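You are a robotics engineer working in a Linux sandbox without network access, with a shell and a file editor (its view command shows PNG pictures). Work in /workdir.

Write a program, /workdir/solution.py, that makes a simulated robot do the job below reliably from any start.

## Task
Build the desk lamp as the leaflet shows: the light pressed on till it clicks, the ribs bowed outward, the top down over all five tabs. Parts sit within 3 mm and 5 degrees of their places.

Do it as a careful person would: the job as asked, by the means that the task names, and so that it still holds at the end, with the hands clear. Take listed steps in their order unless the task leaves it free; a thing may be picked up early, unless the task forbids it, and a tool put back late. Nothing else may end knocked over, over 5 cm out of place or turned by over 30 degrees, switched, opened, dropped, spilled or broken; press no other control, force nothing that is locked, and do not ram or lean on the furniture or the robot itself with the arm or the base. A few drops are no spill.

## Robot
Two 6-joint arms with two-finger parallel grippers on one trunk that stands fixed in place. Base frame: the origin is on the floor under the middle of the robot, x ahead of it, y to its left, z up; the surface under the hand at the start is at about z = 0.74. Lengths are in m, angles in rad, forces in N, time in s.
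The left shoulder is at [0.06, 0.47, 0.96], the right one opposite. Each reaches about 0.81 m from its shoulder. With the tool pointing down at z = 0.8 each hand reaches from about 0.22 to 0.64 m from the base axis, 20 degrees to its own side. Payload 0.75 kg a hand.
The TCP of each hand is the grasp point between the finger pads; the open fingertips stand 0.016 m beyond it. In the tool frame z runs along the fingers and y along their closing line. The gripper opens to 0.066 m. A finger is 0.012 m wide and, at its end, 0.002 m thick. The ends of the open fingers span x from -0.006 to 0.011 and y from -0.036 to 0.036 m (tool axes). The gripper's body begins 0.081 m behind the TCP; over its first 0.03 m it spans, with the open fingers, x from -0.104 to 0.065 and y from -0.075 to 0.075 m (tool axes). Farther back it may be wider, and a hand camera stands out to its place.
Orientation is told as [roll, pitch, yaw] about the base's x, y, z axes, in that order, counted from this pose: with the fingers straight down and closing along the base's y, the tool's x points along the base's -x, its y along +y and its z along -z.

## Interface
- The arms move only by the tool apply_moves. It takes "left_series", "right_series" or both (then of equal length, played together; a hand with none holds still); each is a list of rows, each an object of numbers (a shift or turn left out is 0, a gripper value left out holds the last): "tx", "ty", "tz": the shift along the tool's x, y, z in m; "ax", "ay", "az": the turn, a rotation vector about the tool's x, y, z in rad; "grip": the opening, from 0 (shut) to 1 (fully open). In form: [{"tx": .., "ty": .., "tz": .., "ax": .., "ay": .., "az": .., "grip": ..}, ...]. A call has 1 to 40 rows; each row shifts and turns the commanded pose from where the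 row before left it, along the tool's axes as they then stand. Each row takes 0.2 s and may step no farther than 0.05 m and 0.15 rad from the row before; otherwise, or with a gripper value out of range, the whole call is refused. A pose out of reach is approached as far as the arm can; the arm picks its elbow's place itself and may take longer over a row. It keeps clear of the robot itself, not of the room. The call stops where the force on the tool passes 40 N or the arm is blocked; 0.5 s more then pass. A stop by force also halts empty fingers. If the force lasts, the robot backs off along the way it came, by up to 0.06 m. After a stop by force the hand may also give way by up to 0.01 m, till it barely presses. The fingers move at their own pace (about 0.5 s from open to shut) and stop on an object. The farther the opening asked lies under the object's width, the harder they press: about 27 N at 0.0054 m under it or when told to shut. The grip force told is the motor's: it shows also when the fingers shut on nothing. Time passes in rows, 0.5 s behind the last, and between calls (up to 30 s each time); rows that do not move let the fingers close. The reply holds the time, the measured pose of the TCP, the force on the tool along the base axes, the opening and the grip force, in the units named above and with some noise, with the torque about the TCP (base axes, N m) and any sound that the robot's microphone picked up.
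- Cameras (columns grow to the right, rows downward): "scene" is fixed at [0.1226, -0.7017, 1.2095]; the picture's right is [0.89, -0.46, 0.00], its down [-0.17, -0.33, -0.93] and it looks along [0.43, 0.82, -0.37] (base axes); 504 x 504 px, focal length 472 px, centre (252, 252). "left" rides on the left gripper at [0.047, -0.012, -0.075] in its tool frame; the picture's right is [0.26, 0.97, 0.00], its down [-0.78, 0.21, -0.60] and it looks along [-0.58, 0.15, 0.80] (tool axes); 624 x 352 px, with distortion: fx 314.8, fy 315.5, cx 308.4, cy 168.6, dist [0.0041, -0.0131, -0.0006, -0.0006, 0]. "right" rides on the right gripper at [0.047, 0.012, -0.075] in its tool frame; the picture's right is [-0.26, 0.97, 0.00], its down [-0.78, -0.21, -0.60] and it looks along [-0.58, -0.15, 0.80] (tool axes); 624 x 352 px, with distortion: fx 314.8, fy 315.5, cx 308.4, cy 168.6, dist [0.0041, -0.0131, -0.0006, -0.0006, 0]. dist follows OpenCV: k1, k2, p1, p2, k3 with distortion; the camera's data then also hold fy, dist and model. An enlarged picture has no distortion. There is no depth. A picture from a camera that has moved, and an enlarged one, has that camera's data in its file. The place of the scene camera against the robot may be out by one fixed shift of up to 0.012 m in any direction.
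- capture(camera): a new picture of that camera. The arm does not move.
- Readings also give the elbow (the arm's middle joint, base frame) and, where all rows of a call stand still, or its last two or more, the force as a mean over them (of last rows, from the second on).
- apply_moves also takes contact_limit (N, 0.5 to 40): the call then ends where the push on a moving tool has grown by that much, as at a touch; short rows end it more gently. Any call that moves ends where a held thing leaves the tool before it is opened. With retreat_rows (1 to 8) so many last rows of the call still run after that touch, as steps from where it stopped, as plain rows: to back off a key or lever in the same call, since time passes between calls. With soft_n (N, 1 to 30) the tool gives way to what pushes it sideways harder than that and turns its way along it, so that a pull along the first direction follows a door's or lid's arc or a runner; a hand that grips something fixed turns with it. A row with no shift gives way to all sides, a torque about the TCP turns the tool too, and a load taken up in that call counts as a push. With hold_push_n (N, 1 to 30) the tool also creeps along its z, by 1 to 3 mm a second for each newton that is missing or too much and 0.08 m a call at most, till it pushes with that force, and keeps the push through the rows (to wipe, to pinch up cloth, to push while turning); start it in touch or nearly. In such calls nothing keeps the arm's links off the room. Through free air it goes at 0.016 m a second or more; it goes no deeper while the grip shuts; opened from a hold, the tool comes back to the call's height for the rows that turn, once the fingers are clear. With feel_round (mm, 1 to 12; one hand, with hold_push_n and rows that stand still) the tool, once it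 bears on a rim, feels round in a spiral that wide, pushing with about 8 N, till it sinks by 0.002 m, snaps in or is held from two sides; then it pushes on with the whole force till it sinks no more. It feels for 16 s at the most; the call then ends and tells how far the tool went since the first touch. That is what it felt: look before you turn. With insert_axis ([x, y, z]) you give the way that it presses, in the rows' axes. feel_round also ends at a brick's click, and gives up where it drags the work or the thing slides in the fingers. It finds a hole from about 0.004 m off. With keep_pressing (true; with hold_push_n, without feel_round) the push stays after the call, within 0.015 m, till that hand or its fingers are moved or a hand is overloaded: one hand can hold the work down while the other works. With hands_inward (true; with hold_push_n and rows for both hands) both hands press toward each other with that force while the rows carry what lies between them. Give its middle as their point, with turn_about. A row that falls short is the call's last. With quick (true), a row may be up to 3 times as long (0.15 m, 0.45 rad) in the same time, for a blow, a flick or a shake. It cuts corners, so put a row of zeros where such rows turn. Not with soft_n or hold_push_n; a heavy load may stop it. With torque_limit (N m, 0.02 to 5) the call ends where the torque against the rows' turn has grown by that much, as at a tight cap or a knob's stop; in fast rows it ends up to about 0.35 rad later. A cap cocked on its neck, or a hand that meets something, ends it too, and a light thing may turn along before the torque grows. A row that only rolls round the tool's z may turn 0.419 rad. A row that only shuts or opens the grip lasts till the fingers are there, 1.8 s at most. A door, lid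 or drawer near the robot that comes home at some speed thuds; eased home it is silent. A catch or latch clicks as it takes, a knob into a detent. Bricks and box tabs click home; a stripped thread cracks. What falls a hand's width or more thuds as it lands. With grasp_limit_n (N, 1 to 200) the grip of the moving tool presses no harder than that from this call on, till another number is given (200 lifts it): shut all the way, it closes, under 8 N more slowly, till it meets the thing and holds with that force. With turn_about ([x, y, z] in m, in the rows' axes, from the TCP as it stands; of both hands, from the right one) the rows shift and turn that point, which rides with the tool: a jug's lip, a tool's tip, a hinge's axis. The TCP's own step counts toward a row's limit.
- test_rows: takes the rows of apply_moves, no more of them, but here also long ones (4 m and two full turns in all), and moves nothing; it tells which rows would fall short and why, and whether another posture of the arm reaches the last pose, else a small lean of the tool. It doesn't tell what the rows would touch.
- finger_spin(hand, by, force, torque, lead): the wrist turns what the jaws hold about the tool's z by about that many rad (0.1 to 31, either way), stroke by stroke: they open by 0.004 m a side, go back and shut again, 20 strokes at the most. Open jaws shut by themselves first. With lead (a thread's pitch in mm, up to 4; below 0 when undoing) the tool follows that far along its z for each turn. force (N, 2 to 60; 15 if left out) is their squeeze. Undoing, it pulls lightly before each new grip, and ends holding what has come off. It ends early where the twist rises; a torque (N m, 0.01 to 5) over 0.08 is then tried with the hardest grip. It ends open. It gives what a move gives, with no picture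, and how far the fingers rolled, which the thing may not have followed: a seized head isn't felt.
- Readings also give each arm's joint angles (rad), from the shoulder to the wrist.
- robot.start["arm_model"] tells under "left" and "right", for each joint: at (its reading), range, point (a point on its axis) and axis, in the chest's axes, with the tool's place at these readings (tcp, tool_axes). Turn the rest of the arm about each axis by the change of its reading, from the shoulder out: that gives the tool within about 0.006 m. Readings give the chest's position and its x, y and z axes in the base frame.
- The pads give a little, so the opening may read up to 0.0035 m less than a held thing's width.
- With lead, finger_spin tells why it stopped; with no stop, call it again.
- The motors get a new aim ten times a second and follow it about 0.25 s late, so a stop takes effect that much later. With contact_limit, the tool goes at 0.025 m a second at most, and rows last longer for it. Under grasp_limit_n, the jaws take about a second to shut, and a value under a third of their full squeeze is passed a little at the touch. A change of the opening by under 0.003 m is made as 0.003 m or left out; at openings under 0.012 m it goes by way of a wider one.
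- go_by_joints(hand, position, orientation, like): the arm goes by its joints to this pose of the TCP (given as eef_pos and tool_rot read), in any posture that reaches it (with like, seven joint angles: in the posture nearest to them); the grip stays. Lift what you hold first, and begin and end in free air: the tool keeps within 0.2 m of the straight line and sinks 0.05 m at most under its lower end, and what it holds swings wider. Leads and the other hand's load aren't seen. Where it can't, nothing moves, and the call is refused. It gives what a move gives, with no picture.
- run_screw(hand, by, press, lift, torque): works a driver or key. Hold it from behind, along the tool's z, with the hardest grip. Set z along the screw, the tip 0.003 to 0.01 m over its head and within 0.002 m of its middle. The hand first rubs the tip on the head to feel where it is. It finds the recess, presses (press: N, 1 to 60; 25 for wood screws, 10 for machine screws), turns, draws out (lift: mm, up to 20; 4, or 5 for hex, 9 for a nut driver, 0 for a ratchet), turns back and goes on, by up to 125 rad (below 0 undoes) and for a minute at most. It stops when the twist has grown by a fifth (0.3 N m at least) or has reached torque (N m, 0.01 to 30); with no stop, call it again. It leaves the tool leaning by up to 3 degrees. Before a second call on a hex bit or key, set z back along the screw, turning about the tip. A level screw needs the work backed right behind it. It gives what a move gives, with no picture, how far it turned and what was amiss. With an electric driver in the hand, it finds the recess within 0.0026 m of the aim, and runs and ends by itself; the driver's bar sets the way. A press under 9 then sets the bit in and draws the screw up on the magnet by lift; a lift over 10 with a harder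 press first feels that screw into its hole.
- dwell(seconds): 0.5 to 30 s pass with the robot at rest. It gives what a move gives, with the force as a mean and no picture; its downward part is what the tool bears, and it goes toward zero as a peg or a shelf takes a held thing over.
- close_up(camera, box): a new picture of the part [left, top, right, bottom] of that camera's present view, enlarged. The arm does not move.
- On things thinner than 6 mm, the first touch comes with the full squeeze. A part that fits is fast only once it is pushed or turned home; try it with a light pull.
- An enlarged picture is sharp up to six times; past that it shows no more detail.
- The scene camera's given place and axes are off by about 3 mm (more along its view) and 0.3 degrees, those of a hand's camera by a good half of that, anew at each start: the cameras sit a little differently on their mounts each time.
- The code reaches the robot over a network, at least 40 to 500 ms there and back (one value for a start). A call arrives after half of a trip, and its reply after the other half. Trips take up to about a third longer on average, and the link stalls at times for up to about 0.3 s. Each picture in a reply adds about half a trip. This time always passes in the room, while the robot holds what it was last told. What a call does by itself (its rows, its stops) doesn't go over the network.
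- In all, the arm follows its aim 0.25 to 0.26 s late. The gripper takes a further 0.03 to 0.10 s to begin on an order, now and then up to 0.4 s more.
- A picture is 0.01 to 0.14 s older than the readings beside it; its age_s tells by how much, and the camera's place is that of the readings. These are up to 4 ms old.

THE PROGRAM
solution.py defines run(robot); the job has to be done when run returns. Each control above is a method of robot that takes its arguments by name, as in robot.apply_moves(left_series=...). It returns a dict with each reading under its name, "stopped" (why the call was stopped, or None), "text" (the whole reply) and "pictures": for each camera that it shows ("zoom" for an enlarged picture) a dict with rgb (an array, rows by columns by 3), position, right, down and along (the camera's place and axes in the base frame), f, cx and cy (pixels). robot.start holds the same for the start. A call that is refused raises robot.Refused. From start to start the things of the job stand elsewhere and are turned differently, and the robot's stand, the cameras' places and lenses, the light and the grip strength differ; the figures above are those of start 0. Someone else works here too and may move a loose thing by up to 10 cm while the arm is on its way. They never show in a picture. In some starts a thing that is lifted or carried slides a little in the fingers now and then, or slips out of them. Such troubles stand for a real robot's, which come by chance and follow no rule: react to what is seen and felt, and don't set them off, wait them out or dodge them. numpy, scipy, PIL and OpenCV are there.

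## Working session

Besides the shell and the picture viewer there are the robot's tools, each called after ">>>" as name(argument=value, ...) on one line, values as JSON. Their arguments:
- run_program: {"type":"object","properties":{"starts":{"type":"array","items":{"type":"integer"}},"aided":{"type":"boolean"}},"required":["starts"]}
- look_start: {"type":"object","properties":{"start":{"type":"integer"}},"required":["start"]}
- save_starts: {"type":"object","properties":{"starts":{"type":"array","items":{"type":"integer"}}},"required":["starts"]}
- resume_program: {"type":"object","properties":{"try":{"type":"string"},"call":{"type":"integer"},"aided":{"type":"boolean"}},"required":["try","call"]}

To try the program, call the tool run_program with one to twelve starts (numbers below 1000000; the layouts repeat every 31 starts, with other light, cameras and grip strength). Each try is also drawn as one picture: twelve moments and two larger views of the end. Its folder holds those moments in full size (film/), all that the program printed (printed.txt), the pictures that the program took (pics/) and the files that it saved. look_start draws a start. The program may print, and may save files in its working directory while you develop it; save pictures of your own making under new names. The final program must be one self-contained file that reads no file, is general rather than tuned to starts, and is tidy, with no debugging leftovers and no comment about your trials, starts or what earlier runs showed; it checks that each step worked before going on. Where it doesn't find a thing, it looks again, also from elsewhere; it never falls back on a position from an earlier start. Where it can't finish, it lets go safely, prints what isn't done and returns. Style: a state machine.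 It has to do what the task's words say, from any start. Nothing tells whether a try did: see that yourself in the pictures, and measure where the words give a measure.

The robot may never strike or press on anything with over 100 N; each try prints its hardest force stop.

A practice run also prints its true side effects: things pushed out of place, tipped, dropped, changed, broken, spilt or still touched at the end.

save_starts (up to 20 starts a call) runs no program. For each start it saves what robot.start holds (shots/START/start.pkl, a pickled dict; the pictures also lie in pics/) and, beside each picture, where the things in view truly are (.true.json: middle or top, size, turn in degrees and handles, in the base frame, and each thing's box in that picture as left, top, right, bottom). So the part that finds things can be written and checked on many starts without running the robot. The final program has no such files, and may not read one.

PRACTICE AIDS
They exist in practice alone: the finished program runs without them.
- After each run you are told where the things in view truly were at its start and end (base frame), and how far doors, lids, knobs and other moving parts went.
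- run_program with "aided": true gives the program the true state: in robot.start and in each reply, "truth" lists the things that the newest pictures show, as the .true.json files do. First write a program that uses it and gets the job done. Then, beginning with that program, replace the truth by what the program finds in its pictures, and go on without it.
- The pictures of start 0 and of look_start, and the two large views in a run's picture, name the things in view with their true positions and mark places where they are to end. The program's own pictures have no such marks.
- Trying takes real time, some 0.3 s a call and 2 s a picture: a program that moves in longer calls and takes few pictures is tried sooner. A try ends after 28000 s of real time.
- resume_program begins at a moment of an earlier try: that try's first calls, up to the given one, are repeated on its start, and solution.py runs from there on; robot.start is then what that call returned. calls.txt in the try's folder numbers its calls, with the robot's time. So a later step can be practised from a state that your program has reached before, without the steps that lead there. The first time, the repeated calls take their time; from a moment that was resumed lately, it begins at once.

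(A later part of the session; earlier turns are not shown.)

```bash
cd /workdir/dev && cat p4_plan.py; cat t22.py
```

```text
from p3_arm import *  # DBG


# ---------------------------------------------------------------- room and reach

TIP = np.array([3.0, 0.0, 16.0]) * MM      # the middle between the fingertips, in the tool's frame
PINCH = {"base": (16 * MM, 0.5 * MM), "top": (34 * MM, 4 * MM),      # width and height at which a part is taken
         "light": (49 * MM, 6 * MM), "tube": (56 * MM, 88 * MM)}
RIB_GRASP = pose(np.diag([1.0, -1.0, -1.0]), np.array([6.0, 0.0, 74.0]) * MM)
LEAFLET_FOOT, LEAFLET_SLOPE, LEAFLET_TOP = 0.61, 0.3, 1.01


def hand_points(opening):
    """Points on the outside of the gripper, in the tool's frame."""
    half = opening / MM / 2
    fingers = [(3 - s / 22 + i * (5 + s / 3), j * (half + out), 16 - s) for s in (0, 22, 44, 66)
               for i in (-1, 1) for j in (-1, 1) for out in (0.07 * s, 2 + 0.37 * s)]
    rail = [(x, y, z) for x, z in ((-16, -75), (22, -75), (-36, -95), (30, -95)) for y in range(-76, 77, 38)]
    camera = [(x, y, z) for x, z in ((45, -73), (65, -80)) for y in (-30, 0, 30)]
    bracket = [(x, y, z) for x, z in ((-40, -85), (-70, -108), (-102, -95), (-118, -118)) for y in (-22, 22)]
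    return np.vstack([np.array(fingers + rail + camera + bracket) * MM, ring(48, -150, 8), ring(48, -200, 8)])


def posts(part, T):
    """The room that a part takes, as upright cylinders: x, y, radius and the height of the top."""
    if part.name == "block":
        centres = carry(T, [(0, y, 0) for y in np.linspace(-0.09, 0.09, 7)])
        return np.array([(x, y, 0.039, TABLE + part.height) for x, y, _ in centres])
    return np.array([(T[0, 3], T[1, 3], part.radius, T[2, 3] - part.level + TABLE + part.height)])


def swept(part, A, B):
    return np.vstack([posts(part, T) for T in [A] + between(A, B)])


def gap(one, other):
    if not len(one) or not len(other):
        return 1.0
    return (norm(one[:, None, :2] - other[None, :, :2]) - one[:, None, 2] - other[None, :, 2]).min()


def apart(points, obstacles):
    """How far these points stay from the obstacles and above the table."""
    aside = norm(points[:, None, :2] - obstacles[None, :, :2]) - obstacles[:, 2]
    above = points[:, None, 2] - obstacles[:, 3]
    distances = np.hypot(np.maximum(aside, 0), np.maximum(above, 0)) + np.minimum(np.maximum(aside, above), 0)
    return min(distances.min(initial=1.0), points[:, 2].min() - TABLE)


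def clearance(T, opening, obstacles, wall):
    """How far the gripper at T stays from the obstacles, the table and the leaflet behind them."""
    points = carry(T, hand_points(opening))
    before = np.maximum(wall + LEAFLET_SLOPE * (points[:, 2] - TABLE) - points[:, 0], points[:, 2] - LEAFLET_TOP)
    points[:32, 2] = np.maximum(points[:32, 2], TABLE + 0.015)
    return min(apart(points, obstacles), before.min() + 0.01)


def backed(T, by):
    return T @ pose(None, (0, 0, -by))


def raised(side, T, z):
    """T at that height or above, drawn toward the shoulder as far as the arm needs."""
    T = shifted(T, UP * max(0.0, z - T[2, 3]))
    wrist = T[:3, 3] - T[:3, 2] * HAND - SHOULDER[side]
    excess = norm(wrist[:2]) - np.sqrt((WRIST_REACH - MM) ** 2 - wrist[2] ** 2)
    return shifted(T, -max(0.0, excess) * unit(wrist * (1, 1, 0)))


def pinch(side, part, T, turn, lean):
    """The tool pose that takes a round part, turned from the arm's own direction and leaning outward."""
    R = tool_axes(bearing(side, T[:3, 3]) + turn, lean)
    return pose(R, T[:3, 3] + UP * (PINCH[part.name][1] + 5 * MM * np.sin(lean)) - R @ TIP)


def opening_for(part):
    return min(Arm.OPENING, PINCH[part.name][0] + 0.024)


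def pinch_serves(side, part, places, turn, lean, obstacles, least):
    """Whether this grasp can take the part at its first place and bring it to the others."""
    first = pinch(side, part, places[0], turn, lean)
    grasps = [T @ inverse(places[0]) @ first for T in places]
    way = [backed(first, 0.08)] + between(backed(first, 0.08), first) + between(first, grasps[-1])
    if not reaches(side, *way) or not all(reaches(side, shifted(T, 0.05 * UP)) for T in grasps):
        return False
    wall = max(LEAFLET_FOOT, places[0][0, 3] + part.radius)
    return all(clearance(backed(T, by), opening_for(part), obstacles, wall) > least
               for T in grasps for by in (0, 0.04, 0.08))


def choose_pinch(side, part, places, obstacles, leans=(0.0, 0.3, 0.5, 0.65, 0.8)):
    """The most upright grasp, as turn and lean, that serves at all these places of the part."""
    for least in (0.012, 0.004):
        for lean in leans:
            for turn in (0, 0.3, -0.3, 0.45, -0.45, 0.6, -0.6, 0.9, -0.9, 1.3, -1.3, 1.7, -1.7):
                if pinch_serves(side, part, places, turn, lean, obstacles, least):
                    return turn, lean
    return None


def free_places(part, T, keep_out, later):
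    """Places for a loose part, the nearest first, where the left hand can take it straight from above."""
    places = grid_poses(np.arange(0.28, 0.56, 0.025), np.arange(-0.05, 0.62, 0.025), part.level)
    for place in places[np.argsort(norm(places[:, :3, 3] - T[:3, 3]))]:
        if (0.29 < norm(place[:2, 3] - SHOULDER["left"][:2]) < 0.545 and place[0, 3] - part.radius > 0.25
                and gap(posts(part, place), keep_out) > 0.025 and choose_pinch("left", part, [place], later, (0.0,))):
            yield place


def plan_shift(part, T, obstacles, keep_out, later):
    """Which arm brings a loose part to which free place, with which grasp; None if neither can."""
    for side in ("left", "right"):
        if choose_pinch(side, part, [T], obstacles):
            for place, _ in zip(free_places(part, T, keep_out, later), range(40)):
                place = place @ flat_pose(0, 0, 0, yaw_of(T) + bearing(side, place[:3, 3]) - bearing(side, T[:3, 3]))
                grasp = choose_pinch(side, part, [T, place], obstacles)
                if grasp:
                    return side, place, grasp
    return None


def block_grasp(T, lean):
    """The right hand takes the block across its width at its right end, leaning away from the ribs."""
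    along = T[:3, 1] * np.sign(T[1, 1])
    R = tool_axes(np.arctan2(along[1], along[0]), lean)
    return pose(R, T[:3, 3] - 0.097 * along - 0.010 * UP - R @ TIP)


def block_posture(A, B, bends=(0.35, 0.2, 0.13)):
    """The right hand's lean, and whether its wrist is flipped, to slide the block from A to B with the
    wrist well bent; None if the arm cannot do it."""
    for bend, lean, flip in product(bends, (0.8, 0.93, 0.67), (False, True)):
        first, last = block_grasp(A, lean), block_grasp(B, lean)
        stops = [backed(first, 0.09), first, last, backed(last, 0.09)]
        if reaches("right", stops[0], *(T for pair in zip(stops, stops[1:]) for T in between(*pair)), flip=flip, bend=bend):
            return lean, flip
    return None


def slot_pose(base, k):
    """Where the k-th rib stands in the base."""
    return base @ flat_pose(0, 0, 0, k * FIFTH) @ flat_pose(SLOT_RADIUS, 0, 0)


def slots_in_reach(base, spare=0.0):
    grasps = [slot_pose(base, k) @ RIB_GRASP for k in range(5)]
    return all(reaches("left", shifted(T, by * UP) @ flat_pose(0, 0, 0, roll), spare=spare)
               for T in grasps for by in (0, 0.16) for roll in (-0.06, 0.06))


def ribs_in_reach(block, seats, spare=0.0):
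    return all(reaches("left", shifted(block @ RIB_SEATS[k] @ RIB_GRASP, 0.05 * UP), spare=spare) for k in seats)


def block_goal(block, seats, obstacles):
    """The nearest place for the block from which the left hand can take every rib."""
    part, yaw = block_with(()), yaw_of(block)
    places = grid_poses(np.arange(0.29, 0.46, 0.02), np.arange(-0.02, 0.2, 0.02), part.level, yaw + np.arange(-2, 3) * 0.2)
    costs = norm(places[:, :3, 3] - block[:3, 3]) + 0.15 * norm(places[:, :3, 0] - block[:3, 0])
    for T in places[np.argsort(costs)]:
        if (ribs_in_reach(T, seats, 0.018) and posts(part, T)[:, 0].min() > 0.275
                and gap(swept(part, block, T), obstacles) > 0.012 and block_posture(block, T, (0.22,))):
            return T
    return None


def base_goal(base, lane, block, loose):
    """Where to build: within easy reach of the left arm, clear of the block's lane, and with as
    little as may be in the way. The base is turned so that no slot needs the wrist's blind angle."""
    best, least = None, np.inf
    for T in grid_poses(np.arange(0.30, 0.53, 0.02), np.arange(0.14, 0.5, 0.02), BASE.level):
        distance = norm(T[:2, 3] - SHOULDER["left"][:2])
        if not 0.36 < distance < 0.465 or gap(posts(BASE, T), lane) < 0.025:
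            continue
        off = wrap(yaw_of(base) - bearing("left", T[:3, 3]), FIFTH)
        T = T @ flat_pose(0, 0, 0, yaw_of(base) - off + np.copysign(max(abs(off), 0.4), off))
        way = swept(BASE, base, T)
        if gap(way, block) < min(0.015, gap(posts(BASE, base), block) - MM):
            continue
        cost = norm(T[:3, 3] - base[:3, 3]) + 2 * abs(distance - 0.42) + 0.3 * sum(gap(way, x) < 0.015 for x in loose)
        if cost < least:
            best, least = T, cost
    return best
import sys; sys.path.insert(0,'/workdir/dev')
from p5_job import *
import harness,dbg,time
np.set_printoptions(suppress=True,linewidth=220,precision=2)
UPR=np.array([3*MM,3*MM,0.05*MM,0.01,0.0005,0.01]); PIV=np.array([0.05*MM,1*MM,0.05*MM,0.01,0.15,0.01])
def est(full,zoom,T,tool,spread,pitches):
    pads=carry(tool,(0.003,0,0.008)); res=[]
    first=spread if spread is UPR else np.array([0.05*MM,0.02*MM,0.05*MM,0.0003,0.15,0.0003])
    for reach in (8,5,3,2):
        T,share,count=fit_rib(full,find_shoulder(full,T),pads,first,reach*MM); res.append(round(full.shade,2))
    return fit_rib(zoom,T,pads,spread,1.2*MM),res
for run in ('042_start7','043_start18','044_start1','045_start28'):
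    log,vs=harness.views(run); ref=None
    for n,name,k,r,tag in log:
        if name!='pose': continue
        full,mid,zoom=[harness.view(vs[i]) for i in (n-2,n-1,n)]; tool=k['tool']
        if ref is None: (T,_,_),_=est(full,zoom,tool@k['held'],tool,UPR,[0]); ref=inverse(tool)@T
        tr=[t for t in vs[n]['truth'] if 'rib' in t['name'] and t['centre'][2]>0.83][0]
        out=[]; t0=time.time()
        for dz in (0,11,-4):
            (T,share,count),cs=est(full,zoom,tool@ref@pose(None,dz*MM*UP),tool,PIV,[0,0.12,-0.12,0.24,-0.24])
            D=difference(ref@pose(None,-RIB_TAB*UP),inverse(tool)@T@pose(None,-RIB_TAB*UP))
            out.append('%.1f %s %.2f'%(difference(k['seat'],T)[4]/DEG,D[:3]/MM,share))
        print(run,n,'true',tr['tilt'],' | '.join(out),cs,'%.1f'%((time.time()-t0)/3))
```

```bash
cd /workdir/dev && sed -n 1,340p p5_job.py
```

```text
from p4_plan import *  # DBG


# ---------------------------------------------------------------- the job

ON_TABLE = np.array([10 * MM, 10 * MM, 1.5 * MM, 0.005, 0.005, 0.1])     # how far a fit may stray from its guess
IN_HAND = np.array([3 * MM, 3 * MM, 4 * MM, 0.01, 0.01, 0.03])
ANYHOW = np.array([0.03, 0.03, 0.03, 0.1, 0.1, 0.1])
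NOTHING = np.zeros((0, 4))
CRUISE = 0.985
PARK = {"left": pose(tool_axes(0.0), (0.33, 0.52, 1.03)), "right": pose(tool_axes(0.0), (0.31, -0.45, 1.03))}
SURVEY = (("right", 0.29, -0.33, 0.0), ("right", 0.28, -0.18, 0.0), ("left", 0.28, 0.12, -0.35),
          ("left", 0.26, 0.15, 0.05), ("left", 0.27, 0.35, 0.0), ("left", 0.30, 0.55, 0.0))
SURVEY_SHIFTS = ((0.0, 0.0, 0.0), (0.04, 0.04, 0.25), (-0.03, 0.02, -0.25))
STATIONS = {"left": ((0, -0.3, 0.3), (0.8, -0.1, 0.3), (-0.8, -0.1, 0.3), (0, 0.3, 0.38)),      # turn, lean, distance
            "right": ((0, -0.1, 0.33), (0.6, 0.3, 0.36), (-0.6, 0.2, 0.33), (0, 0.5, 0.5))}
ALL_ROUND = ((0, -0.3, 0.28), (1.3, -0.2, 0.28), (2.5, -0.2, 0.28), (-1.3, -0.2, 0.28), (-2.5, -0.2, 0.28))
LEAST_MATCH = {"base": 0.5, "top": 0.62, "light": 0.6, "tube": 0.3, "block": 0.42}
RIM = {"light": 9 * MM, "tube": 20 * MM, "rib": RIB_TAB, "top": 12 * MM}      # how far over its seat a part bears if it misses
TAPS = [0.6 * MM * np.sqrt(k) * np.array([np.sin(2.4 * k), np.cos(2.4 * k)]) for k in range(14)]
MOST_TROUBLES, MOST_STEPS = 12, 120


class Job:
    """The state machine. Each state does one step, checks it and names the next; a step that does
    not work out leads to recover, after which decide goes on from how things then stand."""

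    def __init__(self, robot):
        self.robot = robot
        self.calibration = Calibration({side: camera_mount(robot.start, side) for side in SHOULDER})
        self.arms = {side: Arm(robot, side, self.calibration) for side in SHOULDER}
        self.left, self.right = self.arms["left"], self.arms["right"]
        self.seats = list(range(5))       # the block's seats that still hold a rib
        self.ribs = []                    # the ribs in the base, as their directions from its middle
        self.parts = {"base": BASE, "light": PUCK, "tube": TUBE, "top": TOP, "block": block_with(self.seats)}
        self.at = {}                      # where the parts are that stand on the table by themselves
        self.fitted = []                  # the round parts that are on the lamp
        self.load = None                  # what a hand carries
        self.block_home = None
        self.troubles = 0

    def run(self, state):
        steps = 0
        while state is not None:
            self.robot.checkpoint(self, state.__name__)  # DBG
            if state.__name__ == self.robot.cfg.get("stop"): return  # DBG
            steps += 1
            if state != self.give_up and (self.troubles > MOST_TROUBLES or steps > MOST_STEPS):
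                state = self.give_up
            try:
                state = state()
            except (Trouble, self.robot.Refused) as trouble:
                print(f"{state.__name__}: {trouble}")
                self.robot.note("!! TROUBLE", state.__name__, trouble)  # DBG
                self.troubles += 1
                state = None if state == self.give_up else self.recover
        print("Not done: " + ", ".join(self.undone()) if self.undone() else "The lamp is built.")

    def undone(self):
        steps = [f"the {name} is not on the lamp" for name in ("light", "tube", "top") if name not in self.fitted]
        steps += [f"{5 - len(self.ribs)} of the ribs are not in the base"] * (len(self.ribs) < 5)
        return steps + ["the block is not back in its place"] * self.block_away()

    # ------------------------------------------------------------ what stands where

    def slot(self, direction):
        """The base's slot that lies nearest to this direction from its middle."""
        return slot_pose(self.at["base"], round((direction - yaw_of(self.at["base"])) / FIFTH))

    def free_slot(self):
        return self.slot(self.ribs[-1] + FIFTH if self.ribs else 0.0)

    def block_away(self):
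        if self.block_home is None or "block" not in self.at:
            return False
        off = difference(self.block_home, self.at["block"])
        return bool(norm(off[:2]) > 0.035 or abs(wrap(off[5], np.pi)) > 0.3)

    def obstacles(self, *but):
        rows = [posts(self.parts[name], T) for name, T in self.at.items() if name not in but]
        if self.fitted and "base" in self.at and "base" not in but:
            height = RIB_TOP + 0.01 if self.ribs else self.parts[self.fitted[-1]].height
            rows.append([(*self.at["base"][:2, 3], 0.078 if self.ribs else 0.03, BASE.level + height)])
        return np.vstack(rows + [NOTHING])

    def bodies(self, *but):
        """Convex bodies of the things that may hide an edge."""
        bodies = [carry(T, self.parts[name].hull) for name, T in self.at.items() if name in ("light", "tube") and name not in but]
        bodies += [carry(self.seat_of(name), self.parts[name].hull) for name in self.fitted if name not in but]
        ribs = [self.slot(direction) for direction in self.ribs if "ribs" not in but]
        if "block" in self.at and "block" not in but:
            ribs += [self.at["block"] @ RIB_SEATS[k] for k in self.seats]
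        return bodies + [carry(T, RIB_CORNERS) for T in ribs]

    def seat_of(self, name):
        return shifted(self.at["base"], UP * (RIB_BODY + 6 * MM if name == "top" else 0.0))

    def place_for_block(self, obstacles):
        goal = block_goal(self.at["block"], self.seats, obstacles)
        if goal is None:
            raise Trouble("there is no place for the block within the left hand's reach")
        return goal

    def lane(self):
        """The room that the block needs on its way to the left hand."""
        return swept(self.parts["block"], self.at["block"], self.place_for_block(NOTHING))

    def set_seats(self, seats):
        self.seats, self.parts["block"] = seats, block_with(seats)

    # ------------------------------------------------------------ getting about

    def travel(self, arm, T, flip=False):
        """Brings the empty hand to T, over everything on the table."""
        if arm.target[2, 3] < CRUISE - 0.02:
            arm.go(raised(arm.side, arm.target, CRUISE))
        q = backward(arm.shoulder, T)
        arm.swing(self.calibration.joints(arm.side, raised(arm.side, T, CRUISE), flipped(q) if flip else q))
        if T[2, 3] < CRUISE:
            arm.go(T)

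    def park(self, arm):
        if norm(arm.target[:3, 3] - PARK[arm.side][:3, 3]) > 0.03:
            self.travel(arm, PARK[arm.side])

    def bring(self, place):
        """Carries the load to a pose, just over what stands on the way."""
        load, obstacles = self.load, self.obstacles()
        arm, first, last = load.arm, load.arm.target, place @ inverse(load.held)
        for level in np.arange(min(first[2, 3], last[2, 3]), 1.05, 0.01):
            stops = [raised(arm.side, first, level), raised(arm.side, last, level), last]
            if all(clearance(T, arm.width, obstacles, 1.0) > 0.012 and apart(carry(T @ load.held, load.hull), obstacles) > 0.012
                   for T in [stops[0]] + between(*stops[:2], 0.015, 0.2)):
                break
        self.robot.note("  bring at", level)  # DBG
        arm.anchor()
        arm.move(*(B for A, B in zip([first] + stops, stops) if norm(difference(A, B)) > 1e-4))
        load.check()

    def station(self, arm, point, turn, lean, distance):
        """A pose from which the camera sees the point between the fingers; None if the arm has none."""
        mount = self.calibration.mounts[arm.side]
        for more, farther in product(np.arange(0, 1.1, 0.1), (0.0, 0.03, 0.06, 0.1)):
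            R = tool_axes(bearing(arm.side, point) + turn, lean + more)
            sight = (distance + farther) * mount[:3, :3] @ unit(np.array([0, -0.15, 1]))
            T = pose(R, point - R @ (sight + mount[:3, 3]))
            if reaches(arm.side, T) and T[2, 3] > 0.935 and 0.2 < T[0, 3] < 0.6:
                return T
        return None

    def view_from_above(self, arm, point, turn, lean, distance):
        """Goes to where the camera sees the point, turned as nearly as may be that far from the arm's own direction."""
        for angle in (turn, 0.7 * turn, 0.35 * turn, 0.0, 0.5, -0.5):
            T = self.station(arm, point, angle, lean, distance)
            if T is not None:
                self.park(self.right if arm is self.left else self.left)
                return self.travel(arm, T)
        raise Trouble(f"the {arm.side} camera cannot get a view of its work")

    # ------------------------------------------------------------ looking

    def sight_base(self, arm, stations, least):
        """Looks at the base from these stations and lets the calibration learn from it."""
        for station in stations:
            near = self.at["base"]
            if self.station(arm, near[:3, 3], *station) is None:
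                continue
            self.view_from_above(arm, near[:3, 3], *station)
            slack = 0.03 if self.calibration.looks(arm.side) > 1 else 0.07
            view = arm.look(near[:3, 3], BASE.radius + slack)
            T, match = spot(view, BASE, near[:2, 3], (slack, slack))
            if match < 0.35:
                raise Trouble("the base is not where it was")
            T, share, count = fit(view, BASE.edges, T, ANYHOW, 6 * MM, self.bodies())
            if share > 0.6 and count > 100:
                self.at["base"] = self.calibration.learn(arm.side, view.q, inverse(view.pose) @ T)
            self.robot.note("  sight", arm.side, match, share, count, "d", (T[:3, 3] - near[:3, 3]) / MM, "tilt", tilt_of(T) / DEG, "rise", self.calibration.rise)  # DBG
        if self.calibration.looks(arm.side, here=True) < least:
            raise Trouble(f"the {arm.side} camera did not see the base well enough")

    def find(self, part, views, last=None, level=None):
        """The best match for a part in these views, apart from where other parts stand. Where there
        is no good one, a hand looks again, at the part's last place and at the likeliest ones."""
        def matches(pictures):
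            for view in pictures:
                view.pose = self.calibration.camera(view.side, view.q)
                T, match = spot(view, part, level=level)
                if T is not None and gap(posts(part, T), self.obstacles()) > -0.02:
                    yield match, T

        def closer_looks(places):
            for point in places:
                arm = self.left if point[1] > -0.05 else self.right
                if self.station(arm, point, 0, -0.2, 0.4) is not None:
                    self.view_from_above(arm, point, 0, -0.2, 0.4)
                    yield arm.look()

        ranked = sorted(matches(views), key=lambda found: -found[0])
        places = [T[:3, 3] for T in [last] + [T for _, T in ranked[:2]] if T is not None]
        for match, T in chain(ranked[:1], matches(closer_looks(places))):
            self.robot.note("  spotted", part.name, match, T[:3, 3] / MM)  # DBG
            if match > LEAST_MATCH[part.name]:
                return T
        raise Trouble(f"the {part.name} is not to be seen")

    def find_base(self, views, last):
        """Finds the base, and has both cameras learn from it if they have not yet."""
        T = self.find(BASE, [view for view in views if view.side == "left"], last)
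        if last is None or norm(T[:3, 3] - last[:3, 3]) > 0.02:
            self.calibration.base_moved()
        self.at["base"] = last if self.calibration.looks("left", here=True) else T
        if self.calibration.looks("left") > 2:
            self.sight_base(self.left, STATIONS["left"][:2], 1)
        else:
            self.sight_base(self.left, STATIONS["left"], 2)
        if not self.calibration.looks("right"):
            self.sight_base(self.right, STATIONS["right"], 1)

    def find_lamp(self, views, last):
        """Finds the base by its tube, once the ribs hide much of it."""
        T = self.find(TUBE, views, last, BASE.level)
        self.view_from_above(self.left, T[:3, 3] + 0.03 * UP, 0, -0.3, 0.3)
        view = self.left.look(T[:3, 3] + 0.03 * UP, 0.1)
        T, match = spot(view, TUBE, T[:2, 3], (0.03, 0.03), BASE.level)
        if match < LEAST_MATCH["tube"]:
            raise Trouble("the lamp is not where it was")
        self.at["base"] = flat_pose(*T[:3, 3], yaw_of(last))
        T, share, count = fit(view, BASE.edges, self.at["base"], ON_TABLE, 4 * MM, self.bodies())
        self.robot.note("  lamp", match, share, count, difference(last, T) * 1000)  # DBG
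        moved = norm(T[:2, 3] - last[:2, 3]) > (4 * MM if share > 0.5 else 10 * MM)
        self.at["base"] = flat_pose(*T[:2, 3], BASE.level, yaw_of(T)) if moved else last

    def check_table(self, arm):
        """Makes sure that no part in view has left its place."""
        view = arm.look()
        for name, T in self.at.items():
            if (view.classes(carry(T, ring(14) + self.parts[name].middle * (name != "block"))) == MAT).mean() > 0.7:
                raise Trouble(f"the {name} is not where it was")

    def measure(self, arm, name, slack=0.0):
        """Measures a standing part from where the arm is; slack is how far off it may be."""
        part, before = self.parts[name], self.at[name]
        view = arm.look(carry(before, part.middle), np.hypot(part.radius, part.height / 3) + 0.006 + slack)
        spotted, match = spot(view, part, before[:2, 3], (slack + 0.015,) * 2, before[2, 3])
        guesses = [before] + [spotted] * int(match > LEAST_MATCH[name] - 0.1)
        edges = clear_of_ribs(part.edges, carry(inverse(before), view.pose[:3, 3]), self.seats if name == "block" else ())
        fits = [fit(view, edges, T, ON_TABLE, 5 * MM, self.bodies(name)) for T in guesses]
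        T, share, count = max(fits, key=lambda result: result[2])
        self.robot.note("  measure", name, match, np.array([f[1] for f in fits]), count, "d", (T[:3, 3] - before[:3, 3]) / MM, "tilt", tilt_of(T) / DEG)  # DBG
        if count < 30 or share < (0.2 if len(guesses) > 1 else 0.5):
            if len(guesses) == 1:
                raise Trouble(f"the {name} is not where it was")
            T = spotted
        yaw = yaw_of(before) + (wrap(yaw_of(T) - yaw_of(before), part.period) if part.period else 0)
        self.at[name] = flat_pose(*T[:2, 3], before[2, 3], yaw)
        return flat_pose(*T[:3, 3], yaw)

    def measure_rib(self, guess, spread, reach):
        """Measures a rib that stands in the block, from close above it, where it shows against the mat."""
        view = self.left.look(carry(guess, (0.006, 0, 0.06)), 0.065)
        behind = self.bodies("block") + [carry(self.at["base"], BASE.hull)]
        T, share, count = fit(view, RIB_EDGES[RIB_EDGES[:, 2] > MM], guess, spread, reach, behind)
        seen = view.classes(carry(guess, RIB_FACE))
        self.robot.note("  rib", share, count, difference(guess, T)[:3] / MM, difference(guess, T)[3:] / DEG, seen)  # DBG
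        if share > 0.4 and count > 15:
            return T
        if not (view.classes(carry(guess, RIB_TAB_TOP)) == PLYWOOD).any():
            raise Trouble("the rib is not where it was")
        return guess

    def sight_seat(self, seat):
        """Measures the load, which may have slid in the fingers, and its seat, which it hangs just over."""
        load, arm, base = self.load, self.left, self.at["base"]
        if load.name == "rib":
            view = arm.look(carry(seat, (-0.018, 0, 0)), 0.06)
        else:
            view = arm.look(carry(load.pose, self.parts[load.name].middle), 0.08)
        if load.name != "top" and seat is not load.origin:
            spread = np.array([5 * MM, 5 * MM, 2 * MM, 0.01, 0.01, 0.03])
            seen, share, count = fit(view, BASE.edges, base, spread, 3 * MM, self.bodies() + [carry(load.pose, load.hull)])
            self.robot.note("  base here", share, count, difference(base, seen) * 1000)  # DBG
            if share < 0.4:
                raise Trouble("the base is not where it was")
            if share > 0.6 and count > 30:
                seat = seen @ inverse(base) @ seat
        if load.name == "rib":
            return self.sight_rib(view, seat)
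        T, share, count = fit(view, self.parts[load.name].edges, load.pose, IN_HAND, 6 * MM)
        self.robot.note("  held", share, count, difference(load.pose, T) * 1000)  # DBG
        if share > 0.4:
            load.held = inverse(arm.tool) @ T
        return seat

    def sight_rib(self, view, slot):
        """Measures the carried rib, which may have swung in the fingers, and the slot beside its tab."""
        load, arm = self.load, self.left
        spread = np.array([3 * MM, 3 * MM, 1.0 * MM, 0.01, 0.02, 0.01])

        def measured(picture, guess, reach):
            rows = rib_silhouette(carry(inverse(guess), picture.pose[:3, 3]), BLONDNESS)
            return fit(picture, rows[rows[:, 2] < 0.1], guess, spread, reach)

        T, share, count = measured(view, load.pose, 3 * MM)
        self.robot.note("  held", share, count, difference(load.pose @ pose(None, -RIB_TAB * UP), T @ pose(None, -RIB_TAB * UP)) * 1000)  # DBG
        if share < 0.6:
            swung = [arm.tool @ pose(rot_y(pitch)) @ inverse(arm.tool) @ load.pose for pitch in np.arange(-0.4, 0.41, 0.04)]
            T, share, count = max((measured(view, guess, 3 * MM) for guess in swung), key=lambda result: result[2])
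            self.robot.note("  swung", share, count, difference(load.pose, T) * 1000)  # DBG
        view = arm.look(carry(T, (0.008, 0.002, -0.004)), 0.0)
        T, share, count = measured(view, T, 1.2 * MM)
        self.robot.note("  held", share, count, difference(load.pose @ pose(None, -RIB_TAB * UP), T @ pose(None, -RIB_TAB * UP)) * 1000)  # DBG
        if share > 0.5:
            load.held = inverse(arm.tool) @ T
        spread = np.array([2 * MM, 2 * MM, 0.1 * MM, 0.001, 0.001, 0.01])
        seen, share, count = fit(view, SLOT_EDGES, slot, spread, 2.5 * MM, [carry(T, piece) for piece in RIB_PIECES])
        self.robot.note("  slot", share, count, difference(slot, seen) * 1000)  # DBG
        return seen if share > 0.5 else slot

    # ------------------------------------------------------------ taking and leaving

    def take(self, arm, name, turn, lean, by=None):
        """Grips a round part, or the base by the part that stands in its middle."""
        handle = self.parts[by or name]
        self.view_from_above(arm, carry(self.at[name], self.parts[name].middle), turn, max(lean - 0.3, -0.2), 0.27)
        self.check_table(arm)
        grasp = pinch(arm.side, handle, self.measure(arm, name, 0.025), turn, lean)
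        near = backed(grasp, TABLE + handle.height - handle.level - PINCH[handle.name][1] + 0.012)
        self.travel(arm, backed(near, 0.04))
        arm.move(near, opening=opening_for(handle))
        arm.settle(near, 1.5 * MM, 2)
        grasp = pinch(arm.side, handle, self.measure(arm, name), turn, lean)
        arm.move(grasp, speed=0.06)
        self.robot.note("  at grasp", difference(grasp, arm.tool)[:3] / MM, difference(grasp, arm.tool)[3:] / DEG)  # DBG
        width = arm.grip(0.0, 12 if handle is TUBE else 200)
        self.robot.note("  gripped", name, width / MM, arm.reply[arm.side + "_gripper_force"])  # DBG
        if abs(width + MM - PINCH[handle.name][0]) > 4 * MM:
            raise Trouble(f"the fingers missed the {name}")
        T = self.measure(arm, name)
        self.robot.note("  in hand", name, (inverse(arm.tool) @ T)[:3, 3] / MM)  # DBG
        return T
```

```bash
cd /workdir/dev && sed -n 341,700p p5_job.py
```

```text
    def lift(self, arm, name, turn, lean):
        self.load = Load(arm, name, self.take(arm, name, turn, lean), self.parts[name].hull)
        del self.at[name]

    def leave(self, arm, wider=0.022):
        """Lets go and draws the hand back."""
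        self.load = None
        arm.relax()
        arm.grip(arm.width + wider)
        arm.move(backed(arm.target, 0.09), speed=0.09)
        arm.anchor()
        arm.grip(Arm.OPENING)

    def put_down(self, place):
        """Stands the carried round part on the table."""
        load = self.load
        self.bring(shifted(place, 0.008 * UP))
        load.arm.move(shifted(place, -0.003 * UP) @ inverse(load.held), speed=0.03)
        self.at[load.name] = place
        self.leave(load.arm)

    def shift(self, name, keep_out, later, insist=True):
        """Moves a loose part to a free place where the left hand can take it from above."""
        def plan(obstacles):
            return plan_shift(self.parts[name], self.at[name], obstacles, np.vstack([obstacles, keep_out]), later)

        chosen = plan(self.obstacles(name))
        if chosen is None:
            return self.make_way(name, plan) if insist else None
        side, place, grasp = chosen
        self.robot.note("  shift", name, side, place[:3, 3] / MM, grasp)  # DBG
        self.lift(self.arms[side], name, *grasp)
        self.put_down(place)
        return self.decide

    def make_way(self, name, plan):
        """Moves the thing that keeps the hands from a part; plan tells what can be done among given obstacles."""
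        around = np.array([(*self.at[name][:2, 3], self.parts[name].radius + 0.13, CRUISE)])
        for other in ("tube", "top", "light"):
            if other != name and other in self.at and plan(self.obstacles(name, other)):
                if self.shift(other, around, self.obstacles(other), insist=False):
                    return self.decide
        block = self.at["block"]
        for back in (0.05, 0.1, 0.15):
            goal = shifted(block, -back * block[:3, 1] * np.sign(block[1, 1]))
            if block_posture(block, goal) and plan(np.vstack([self.obstacles(name, "block"), posts(self.parts["block"], goal)])):
                self.look_at_block()
                return self.slide_block(goal)
        raise Trouble(f"the hands cannot get at the {name}")

    def slide_block(self, goal):
        arm, posture = self.right, block_posture(self.at["block"], goal)
        if posture is None:
            raise Trouble("the right arm cannot slide the block")
        if self.block_home is None:
            self.block_home = self.at["block"]
        lean, flip = posture
        self.robot.note("  posture", lean, flip)  # DBG
        self.travel(arm, backed(block_grasp(self.at["block"], lean), 0.09), flip)

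        def approach():
            for back in (0.065, 0.045, 0.03, 0.018, 0.0):
                yield backed(block_grasp(self.measure(arm, "block") if back > 0.02 else self.at["block"], lean), back)

        arm.creep(approach())
        if abs(arm.grip(0.0, 200) - 0.059) > 4 * MM:
            raise Trouble("the fingers missed the block")
        held = inverse(arm.tool) @ self.at["block"]
        arm.move(goal @ inverse(held), speed=0.07)
        T = arm.tool @ held
        self.robot.note("  slid block", difference(goal, T)[:3] / MM, difference(goal, T)[3:] / DEG, arm.width / MM)  # DBG
        self.at["block"] = flat_pose(*T[:2, 3], goal[2, 3], yaw_of(T))
        self.leave(arm)
        self.measure(arm, "block")
        return self.decide

    def look_at_block(self):
        self.view_from_above(self.right, self.at["block"][:3, 3] + 0.03 * UP, 0, -0.2, 0.36)
        self.check_table(self.right)
        self.measure(self.right, "block", 0.03)

    # ------------------------------------------------------------ putting a part on the lamp

    def seat_for_load(self):
        """The load's pose on the lamp; a round part is turned as suits the wrist."""
        if self.load.name == "rib":
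            return self.free_slot()
        seat = self.seat_of(self.load.name)
        turn = yaw_of(pose(tool_axes(bearing("left", seat[:3, 3]))) @ self.load.held) - yaw_of(seat)
        return seat @ flat_pose(0, 0, 0, round(turn / FIFTH) * FIFTH if self.load.name == "top" else turn)

    def aims(self, seat):
        """Hangs the load just over its seat, again and again, and yields the place that it is aimed at."""
        load, arm, rim = self.load, self.left, RIM[self.load.name]
        aim, aside = seat, (0.008, -0.005) if load.name == "rib" else (0.0, 0.0)
        self.bring(seat @ flat_pose(aside[0], 0, rim + 0.022))
        for x, y in TAPS:
            arm.move(aim @ flat_pose(0, aside[1], rim + 0.011) @ inverse(load.held), speed=0.05)
            load.check()
            aim = self.sight_seat(seat) @ flat_pose(x, y, 0)
            over = shifted(aim, (rim + 0.006) * UP) @ inverse(load.held)
            arm.move(over, speed=0.05)
            arm.settle(over, 1.0 * MM, 2)
            yield aim
            arm.move(over, speed=0.05)
        raise Trouble(f"the {load.name} would not go into its place")

    def sink(self, aim, height):
        """Lowers the load toward this height over its aim; returns the height at which it stays."""
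        self.left.glide(shifted(aim, height * UP) @ inverse(self.load.held), speed=0.025)
        self.load.check()
        off = difference(aim, self.load.pose)
        self.robot.note("  sink", height / MM, off[:3] / MM, off[3:] / DEG, self.left.force)  # DBG
        return off[2]

    def enters(self, aim):
        """Whether the load, lowered gently, sinks past the rim of its seat."""
        rim = RIM[self.load.name]
        height = self.sink(aim, rim - 5 * MM)
        if height > rim + MM and self.load.name == "rib":
            self.load.held = self.load.held @ pose(None, (rim - 2 * MM - height) * UP)
        return height < rim and self.sink(aim, rim - 9 * MM) < rim - 5.5 * MM

    def stand_rib(self, slot):
        """Stands the carried rib in a slot, lets go and makes sure that it stays."""
        slot = next(aim for aim in self.aims(slot) if self.enters(aim) and self.sink(aim, -3 * MM) < 10 * MM
                    and norm(difference(aim, self.load.pose)[:2]) < 6 * MM)
        self.leave(self.left, 0.013)
        view = self.left.look(carry(slot, (0.006, 0, 0.06)), 0.065)
        rows = rib_silhouette(carry(inverse(slot), view.pose[:3, 3]), BLONDNESS)
        T, share, count = fit(view, rows[rows[:, 2] > MM], slot, np.array([2 * MM, 2 * MM, 3 * MM, 0.04, 0.04, 0.02]), 4 * MM)
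        self.robot.note("  stands", share, count, difference(slot, T)[:3] / MM, difference(slot, T)[3:] / DEG)  # DBG
        if share < 0.45:
            raise Trouble("the rib does not stand in its slot")

    # ------------------------------------------------------------ states

    def survey(self):
        """Looks the table over, each time from other places, and finds the parts that are not on the lamp."""
        views, (dx, dy, turn) = [], SURVEY_SHIFTS[self.troubles % len(SURVEY_SHIFTS)]
        for side, x, y, yaw in SURVEY:
            self.park(self.right if side == "left" else self.left)
            self.travel(self.arms[side], pose(tool_axes(yaw + turn, -0.25), (x + dx, y + dy, 1.08)))
            views.append(self.arms[side].look())
        last, self.at = self.at, {}
        try:
            if "top" in self.fitted:
                self.at["base"] = last["base"]
            else:
                (self.find_lamp if self.ribs else self.find_base)(views, last.get("base"))
            for name in ("block", "light", "tube", "top"):
                if name not in self.fitted:
                    self.at[name] = self.find(self.parts[name], views, last.get(name))
        finally:
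            self.at = {**last, **self.at}
        return self.decide

    def decide(self):
        base = self.at["base"]
        if not self.ribs:
            well_placed = slots_in_reach(base) if self.fitted else \
                slots_in_reach(base, 0.015) and gap(posts(BASE, base), self.lane()) > 0.015
            if not well_placed:
                return self.place_base
            if self.calibration.looks("left", here=True) < 3:
                return self.study_base
        if "light" not in self.fitted or "tube" not in self.fitted:
            return self.take_part
        if self.seats:
            return self.take_rib if ribs_in_reach(self.at["block"], self.seats) else self.fetch_block
        if len(self.ribs) < 5:
            return self.give_up
        if "top" not in self.fitted:
            return self.take_part
        return self.return_block if self.block_away() else self.finish

    def place_base(self):
        """Clears the way and slides the base to where the left hand reaches all its slots."""
        arm, start, lane = self.left, self.at["base"], self.lane()
        loose, handle = [name for name in ("tube", "light", "top") if name in self.at], (["base"] + self.fitted)[-1]
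        site = base_goal(start, lane, posts(self.parts["block"], self.at["block"]),
                         [posts(self.parts[name], self.at[name]) for name in loose])
        if site is None:
            raise Trouble("there is no room for the base")
        way, lamp = swept(BASE, start, site), np.array([(*site[:2, 3], 0.078, BASE.level + RIB_TOP)])
        for name in loose:
            if gap(way, posts(self.parts[name], self.at[name])) < 0.015:
                return self.shift(name, np.vstack([way, lane]) if name == "top" else way,
                                  np.vstack([self.obstacles(name, "base"), lamp if name == "top" else posts(BASE, site)]))
        plan = partial(choose_pinch, "left", self.parts[handle], [start] + between(start, site, 0.05))
        grasp = plan(self.obstacles("base"))
        if grasp is None:
            return self.make_way("base", plan)
        start = self.take(arm, "base", *grasp, by=handle)
        held = inverse(arm.tool) @ start
        self.calibration.base_moved()
        arm.move(shifted(site, -0.003 * UP) @ inverse(held), speed=0.06)
        self.robot.note("  slid", difference(site, arm.tool @ held)[:3] / MM, arm.width / MM)  # DBG
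        self.at["base"] = flat_pose(*(arm.tool @ held)[:2, 3], BASE.level, yaw_of(site))
        self.leave(arm)
        return self.study_base

    def study_base(self):
        self.sight_base(self.left, ALL_ROUND, 2)
        return self.decide

    def take_part(self):
        """Takes the next round part from straight above, having first moved it if that cannot be done."""
        name = next(name for name in ("light", "tube", "top") if name not in self.fitted)
        grasp = choose_pinch("left", self.parts[name], [self.at[name]], self.obstacles(name), (0.0,))
        if grasp is None:
            return self.shift(name, NOTHING, self.obstacles(name))
        self.lift(self.left, name, *grasp)
        return self.press_light if name == "light" else self.set_round

    def press_light(self):
        arm = self.left
        for aim in self.aims(self.seat_for_load()):
            self.sink(aim, RIM["light"] - 6 * MM)
            rest = arm.aim(arm.q)
            for force in (8, 12, 16, 20, 23):
                arm.send([rest + arm.give(-force * UP, aim[:3, 3])] * 3)
                self.robot.note("  push", force, difference(aim, self.load.pose)[:3] / MM, arm.force)  # DBG
                if "snap" in arm.reply["text"] or "click" in arm.reply["text"]:
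                    self.fitted.append("light")
                    self.leave(arm)
                    return self.decide
                self.load.check()

    def set_round(self):
        """Lowers the tube over the light, or the top over the tabs."""
        name = self.load.name
        for aim in self.aims(self.seat_for_load()):
            if self.enters(aim) and (self.sink(aim, -3.5 * MM) < 2.5 * MM or self.sink(aim, -8 * MM) < 4 * MM):
                self.leave(self.left)
                self.check_seated(name)
                return self.decide

    def check_seated(self, name):
        part, seat = self.parts[name], self.seat_of(name)
        self.view_from_above(self.left, carry(seat, part.middle), 0.0, -0.3, 0.22)
        view = self.left.look(carry(seat, part.middle), 0.08)
        T, share, count = fit(view, part.edges, seat, np.array([3 * MM, 3 * MM, 0.01, 0.01, 0.01, 0.03]), 6 * MM)
        off = difference(seat, T)
        self.robot.note("  seated", name, share, count, off[:3] / MM, tilt_of(T) / DEG)  # DBG
        if share < 0.35 or norm(off[:2]) > 5 * MM or off[2] > 5 * MM:
            raise Trouble(f"the {name} does not sit in its place")
        self.fitted.append(name)

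    def fetch_block(self):
        """Slides the block to where the left hand reaches its ribs."""
        lane = self.lane()
        if gap(lane, posts(TOP, self.at["top"])) < 0.015:
            return self.shift("top", lane, self.obstacles("top", "block"))
        self.look_at_block()
        return self.slide_block(self.place_for_block(self.obstacles("block")))

    def return_block(self):
        """Slides the block back to its place, or as near to it as the right arm can."""
        self.look_at_block()
        block, home = self.at["block"], self.block_home
        home = home @ flat_pose(0, 0, 0, round((yaw_of(block) - yaw_of(home)) / np.pi) * np.pi)
        for short, turn in product((0.0, 0.015), (0.0, 0.15, -0.15)):
            goal = shifted(home, short * unit(block[:3, 3] - home[:3, 3])) @ flat_pose(0, 0, 0, turn)
            if block_posture(block, goal) and gap(swept(self.parts["block"], block, goal), self.obstacles("block")) > -0.005:
                return self.slide_block(goal)
        return self.finish

    def take_rib(self):
        arm, seat = self.left, RIB_SEATS[self.seats[-1]]
        middle = carry(self.at["block"], (0, 0.6 * seat[1, 3], 0.04))
        self.view_from_above(arm, middle, wrap(yaw_of(self.at["block"]) + np.pi - bearing("left", middle)), -0.2, 0.3)
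        rib = self.measure(arm, "block", 0.02) @ seat
        near = backed(rib @ RIB_GRASP, 0.082)
        self.travel(arm, backed(near, 0.03))
        arm.move(near, opening=0.022)
        arm.settle(near, 1.5 * MM, 2)
        rib = self.measure_rib(rib, np.array([4 * MM, 4 * MM, 1.5 * MM, 0.02, 0.01, 0.02]), 5 * MM)
        arm.move(rib @ RIB_GRASP, speed=0.06)
        arm.settle(rib @ RIB_GRASP, 1.0 * MM, 2)
        rib = self.measure_rib(rib, np.array([2 * MM, 2 * MM, 1.5 * MM, 0.02, 0.01, 0.02]), 3 * MM)
        x, _, z, _, pitch, _ = difference(RIB_GRASP, inverse(rib) @ arm.tool)
        self.robot.note("  before", difference(RIB_GRASP, inverse(rib) @ arm.tool) * 1000)  # DBG
        if not 1.5 * MM < arm.grip(0.0, 200) < 6 * MM:
            raise Trouble("the fingers missed the rib")
        self.load = Load(arm, "rib", arm.tool @ inverse(RIB_GRASP @ motion([x, 0, z, 0, pitch, 0])), RIB_CORNERS)
        arm.move(shifted(arm.target, 0.03 * UP), speed=0.03)
        self.load.check()
        self.set_seats(self.seats[:-1])
        return self.set_rib

    def set_rib(self):
        slot = self.free_slot()
        self.stand_rib(slot)
        self.ribs.append(yaw_of(slot))
        return self.decide

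    def finish(self):
        for arm in self.arms.values():
            self.park(arm)
        return None

    def free_hands(self):
        """Puts what is carried back where it came from, opens the hands and lifts them clear."""
        load = self.load
        if load and load.slipped():
            self.load = None
        elif load and load.name == "rib":
            self.stand_rib(load.origin)
            self.set_seats(self.seats + [len(self.seats)])
        elif load:
            self.put_down(load.origin)
        for arm in self.arms.values():
            if arm.target[2, 3] < CRUISE - 0.02:
                arm.relax()
                arm.grip(arm.width + 0.018)
                arm.glide(backed(arm.target, 0.04), speed=0.1)
                arm.go(raised(arm.side, arm.target, CRUISE))
            arm.grip(Arm.OPENING)

    def recover(self):
        self.free_hands()
        return self.survey

    def give_up(self):
        self.free_hands()
        return None
```

```bash
cd /workdir/dev && ls -t | head -40; cat x_body.py | head -40; grep -l "'pose'\|\"pose\"" *.py; cat harness.py
```

```text
cfg.json
t22.py
p2_vision.py
old_p5_v3.py
old_p4_v3.py
old_p3_v3.py
old_p2_v3.py
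old_p1_v3.py
__pycache__
x_body.py
t21b.py
t21.py
x_piv.py
t20.py
t9.py
p1_core.py
p5_job.py
p4_plan.py
p3_arm.py
ed.py
t16.py
x5.py
t15.py
old_p5_v2.py
old_p3_v2.py
old_p2_v2.py
t14.py
t13.py
t10.py
t12.py
t11.py
old_p5_v1.py
x4.py
x3.py
xlib.py
t1.py
x2.py
x1.py
t8.py
harness.py
from p5_job import *
import re
def experiment(job):
    r=job.robot
    # slide tests
    arm=job.left
    for dz,d in ((0,(0.1,0.1)),(2,(-0.08,-0.08)),(5,(0.08,0.08)),(-3,(-0.08,-0.08))):
        start=job.take(arm,'base',0,0.0); held=inverse(arm.tool)@start
        site=shifted(start,np.r_[d,0]); site[2,3]=BASE.level
        arm.move(shifted(site,dz*MM*UP)@inverse(held),speed=0.06)
        r.note('SLID',dz,difference(site,arm.tool@held)[:3]/MM,arm.force,arm.width/MM)
        job.at['base']=flat_pose(*(arm.tool@held)[:2,3],BASE.level,yaw_of(site)); job.leave(arm)
    job.park(arm)
    for side,sg in (('left',1),('right',-1)):
        arm=job.arms[side]
        for lean,yaw in ((0.9,0.0),(0.9,-0.9*sg),(0.0,0.0)):
          for y in (0.05,0.15,0.22,0.3,0.38):
            for z in (0.92,1.0,1.1,1.2):
                R=tool_axes(yaw,lean); A=pose(R,np.array([0.30,sg*y,z])+R[:,2]*HAND)
                poses=[A]+[shifted(A,(-0.01*k,0,0)) for k in range(1,26)]
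                rows=[];c=arm.command
                for T in poses:
                    rows.append(dict(zip(("tx","ty","tz","ax","ay","az"),difference(c,T).tolist()))); c=T
                try: t=r._r.test_rows(**{side+'_series':rows})['text']
                except Exception as e: t='REF '+str(e)
                r.note(side,lean,yaw,y,z,t[:330].replace('\n',' / '))
harness.py
t21.py
t21b.py
t22.py
x_piv.py
"""Development-only wrapper: notes, overlays, logs and checkpoints."""
import pickle, io, os, time, traceback, numpy as np, cv2
class Dev:
    def __init__(s,robot):
        s._r=robot; s.start=robot.start; s.Refused=robot.Refused; s.log=[]; s.n=0; s.view=None; s.views=[]; s.t=robot.start.get('time_s',0)
        s.f=open('notes.txt','w'); os.makedirs('ov',exist_ok=True); s.truth=robot.start.get('truth'); s.t0=time.time(); s.tag=''
    def note(s,*a):
        def fm(x):
            if isinstance(x,np.ndarray): return '['+' '.join('%.1f'%v if abs(x).max()>=1.5 else '%.3f'%v if abs(x).max()<1.5 and len(x)<4 and False else '%.2f'%v for v in x.ravel())+']'
            if isinstance(x,(float,np.floating)): return '%.3f'%x if abs(x)<2 else '%.1f'%x
            return str(x)
        print('%d|%.0f'%(s.n,s.t),*[fm(x) for x in a],file=s.f,flush=True)
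    def flush(s):
        if s.view is not None:
            import dbg
            im=dbg.overlay(s.view); cv2.imwrite('ov/%04d.jpg'%s.view.n,im[...,::-1],[1,92]); s.view=None
    def keep(s,view,data):
        s.flush(); view.n=s.n; s.view=view
        np.save('ov/%04d.npy'%s.n,data['rgb'])
        s.views.append(dict({k:v for k,v in data.items() if k!='rgb'},n=s.n,pose=view.pose,q=view.q,side=view.side,truth=s.truth,tag=s.tag,mat=(data['rgb'][0,0]+4.0)/view.colour[0,0]-4))
    def true(s,name):
        return [t for t in (s.truth or []) if t['name']==name]
    def __getattr__(s,name):
        if name.startswith('__'): raise AttributeError(name)
        f=getattr(s._r,name)
        def call(**k):
            s.n+=1
            try: r=f(**k)
            except s.Refused as e: s.note('REFUSED',name,e); raise
            s.t=r.get('time_s',s.t)
            if r.get('truth') is not None and r.get('pictures'): s.truth=r['truth']
            s.log.append((s.n,name,k,{a:b for a,b in r.items() if a!='pictures'},s.tag))
            extra=[l for l in r.get('text','').split('\n') if l and not l.startswith(('left_','right_','time_s','chest','left joints','right joints','The left joints','The right joints')) and 'joints allow a turn' not in l and not l.startswith(('stops so far','stopped in'))] if name not in('capture','close_up') else []
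            if extra or r.get('stopped'): s.note('  >>',r.get('stopped'),'|',' / '.join(extra)[:400])
            return r
        return call
    def checkpoint(s,job,name):
        s.tag=name; s.note('==',name,'real %.0f'%(time.time()-s.t0))
        p=pickle.Pickler(open('ck_%04d_%s.pkl'%(s.n,name),'wb')); p.persistent_id=lambda o:'robot' if o is s else None
        p.dump((job,name,s.n))
    def restore(s,file):
        u=pickle.Unpickler(open(file,'rb')); u.persistent_load=lambda i:s
        job,name,s.n=u.load()
        import p2_vision as V
        job.parts={"base": V.BASE, "light": V.PUCK, "tube": V.TUBE, "top": V.TOP, "block": V.block_with(job.seats)}
        return job,name
    def save(s):
        s.flush(); pickle.dump((s.log,s.views),open('log.pkl','wb'))
def main(robot,Job):
    import json
    cfg=json.load(open('/workdir/dev/cfg.json')); dev=Dev(robot); dev.cfg=cfg
    try:
        if robot.start['time_s']>1:
            best=None
            for f in cfg['resume'].values():
                job,name=dev.restore(f)
                d=sum(np.linalg.norm(np.subtract(a.reply[k+'_eef_pos'],robot.start[k+'_eef_pos'])) for k,a in job.arms.items())
                if best is None or d<best[0]: best=d,f
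            job,name=dev.restore(best[1]); dev.note('resumed',best,os.getcwd())
            if cfg.get('x'):
                import importlib; importlib.import_module(cfg['x']).experiment(job)
            else: job.run(getattr(job,cfg.get('state') or name))
        else:
            job=Job(dev); job.run(job.survey)
    except SystemExit: pass
    except Exception as e: traceback.print_exc(file=dev.f); print("CRASH",repr(e))
    finally: dev.save()
def views(run):
    from p2_vision import View
    log,vs=pickle.load(open(f'/workdir/runs/{run}/log.pkl','rb')); return log,{v['n']:dict(v,run=run) for v in vs}
def view(d):
    from p2_vision import View
    v=View(dict(d,rgb=np.load(f"/workdir/runs/{d['run']}/ov/{d['n']:04d}.npy")),d['pose'],d['mat']); v.q=d['q']; v.side=d['side']; return v
```

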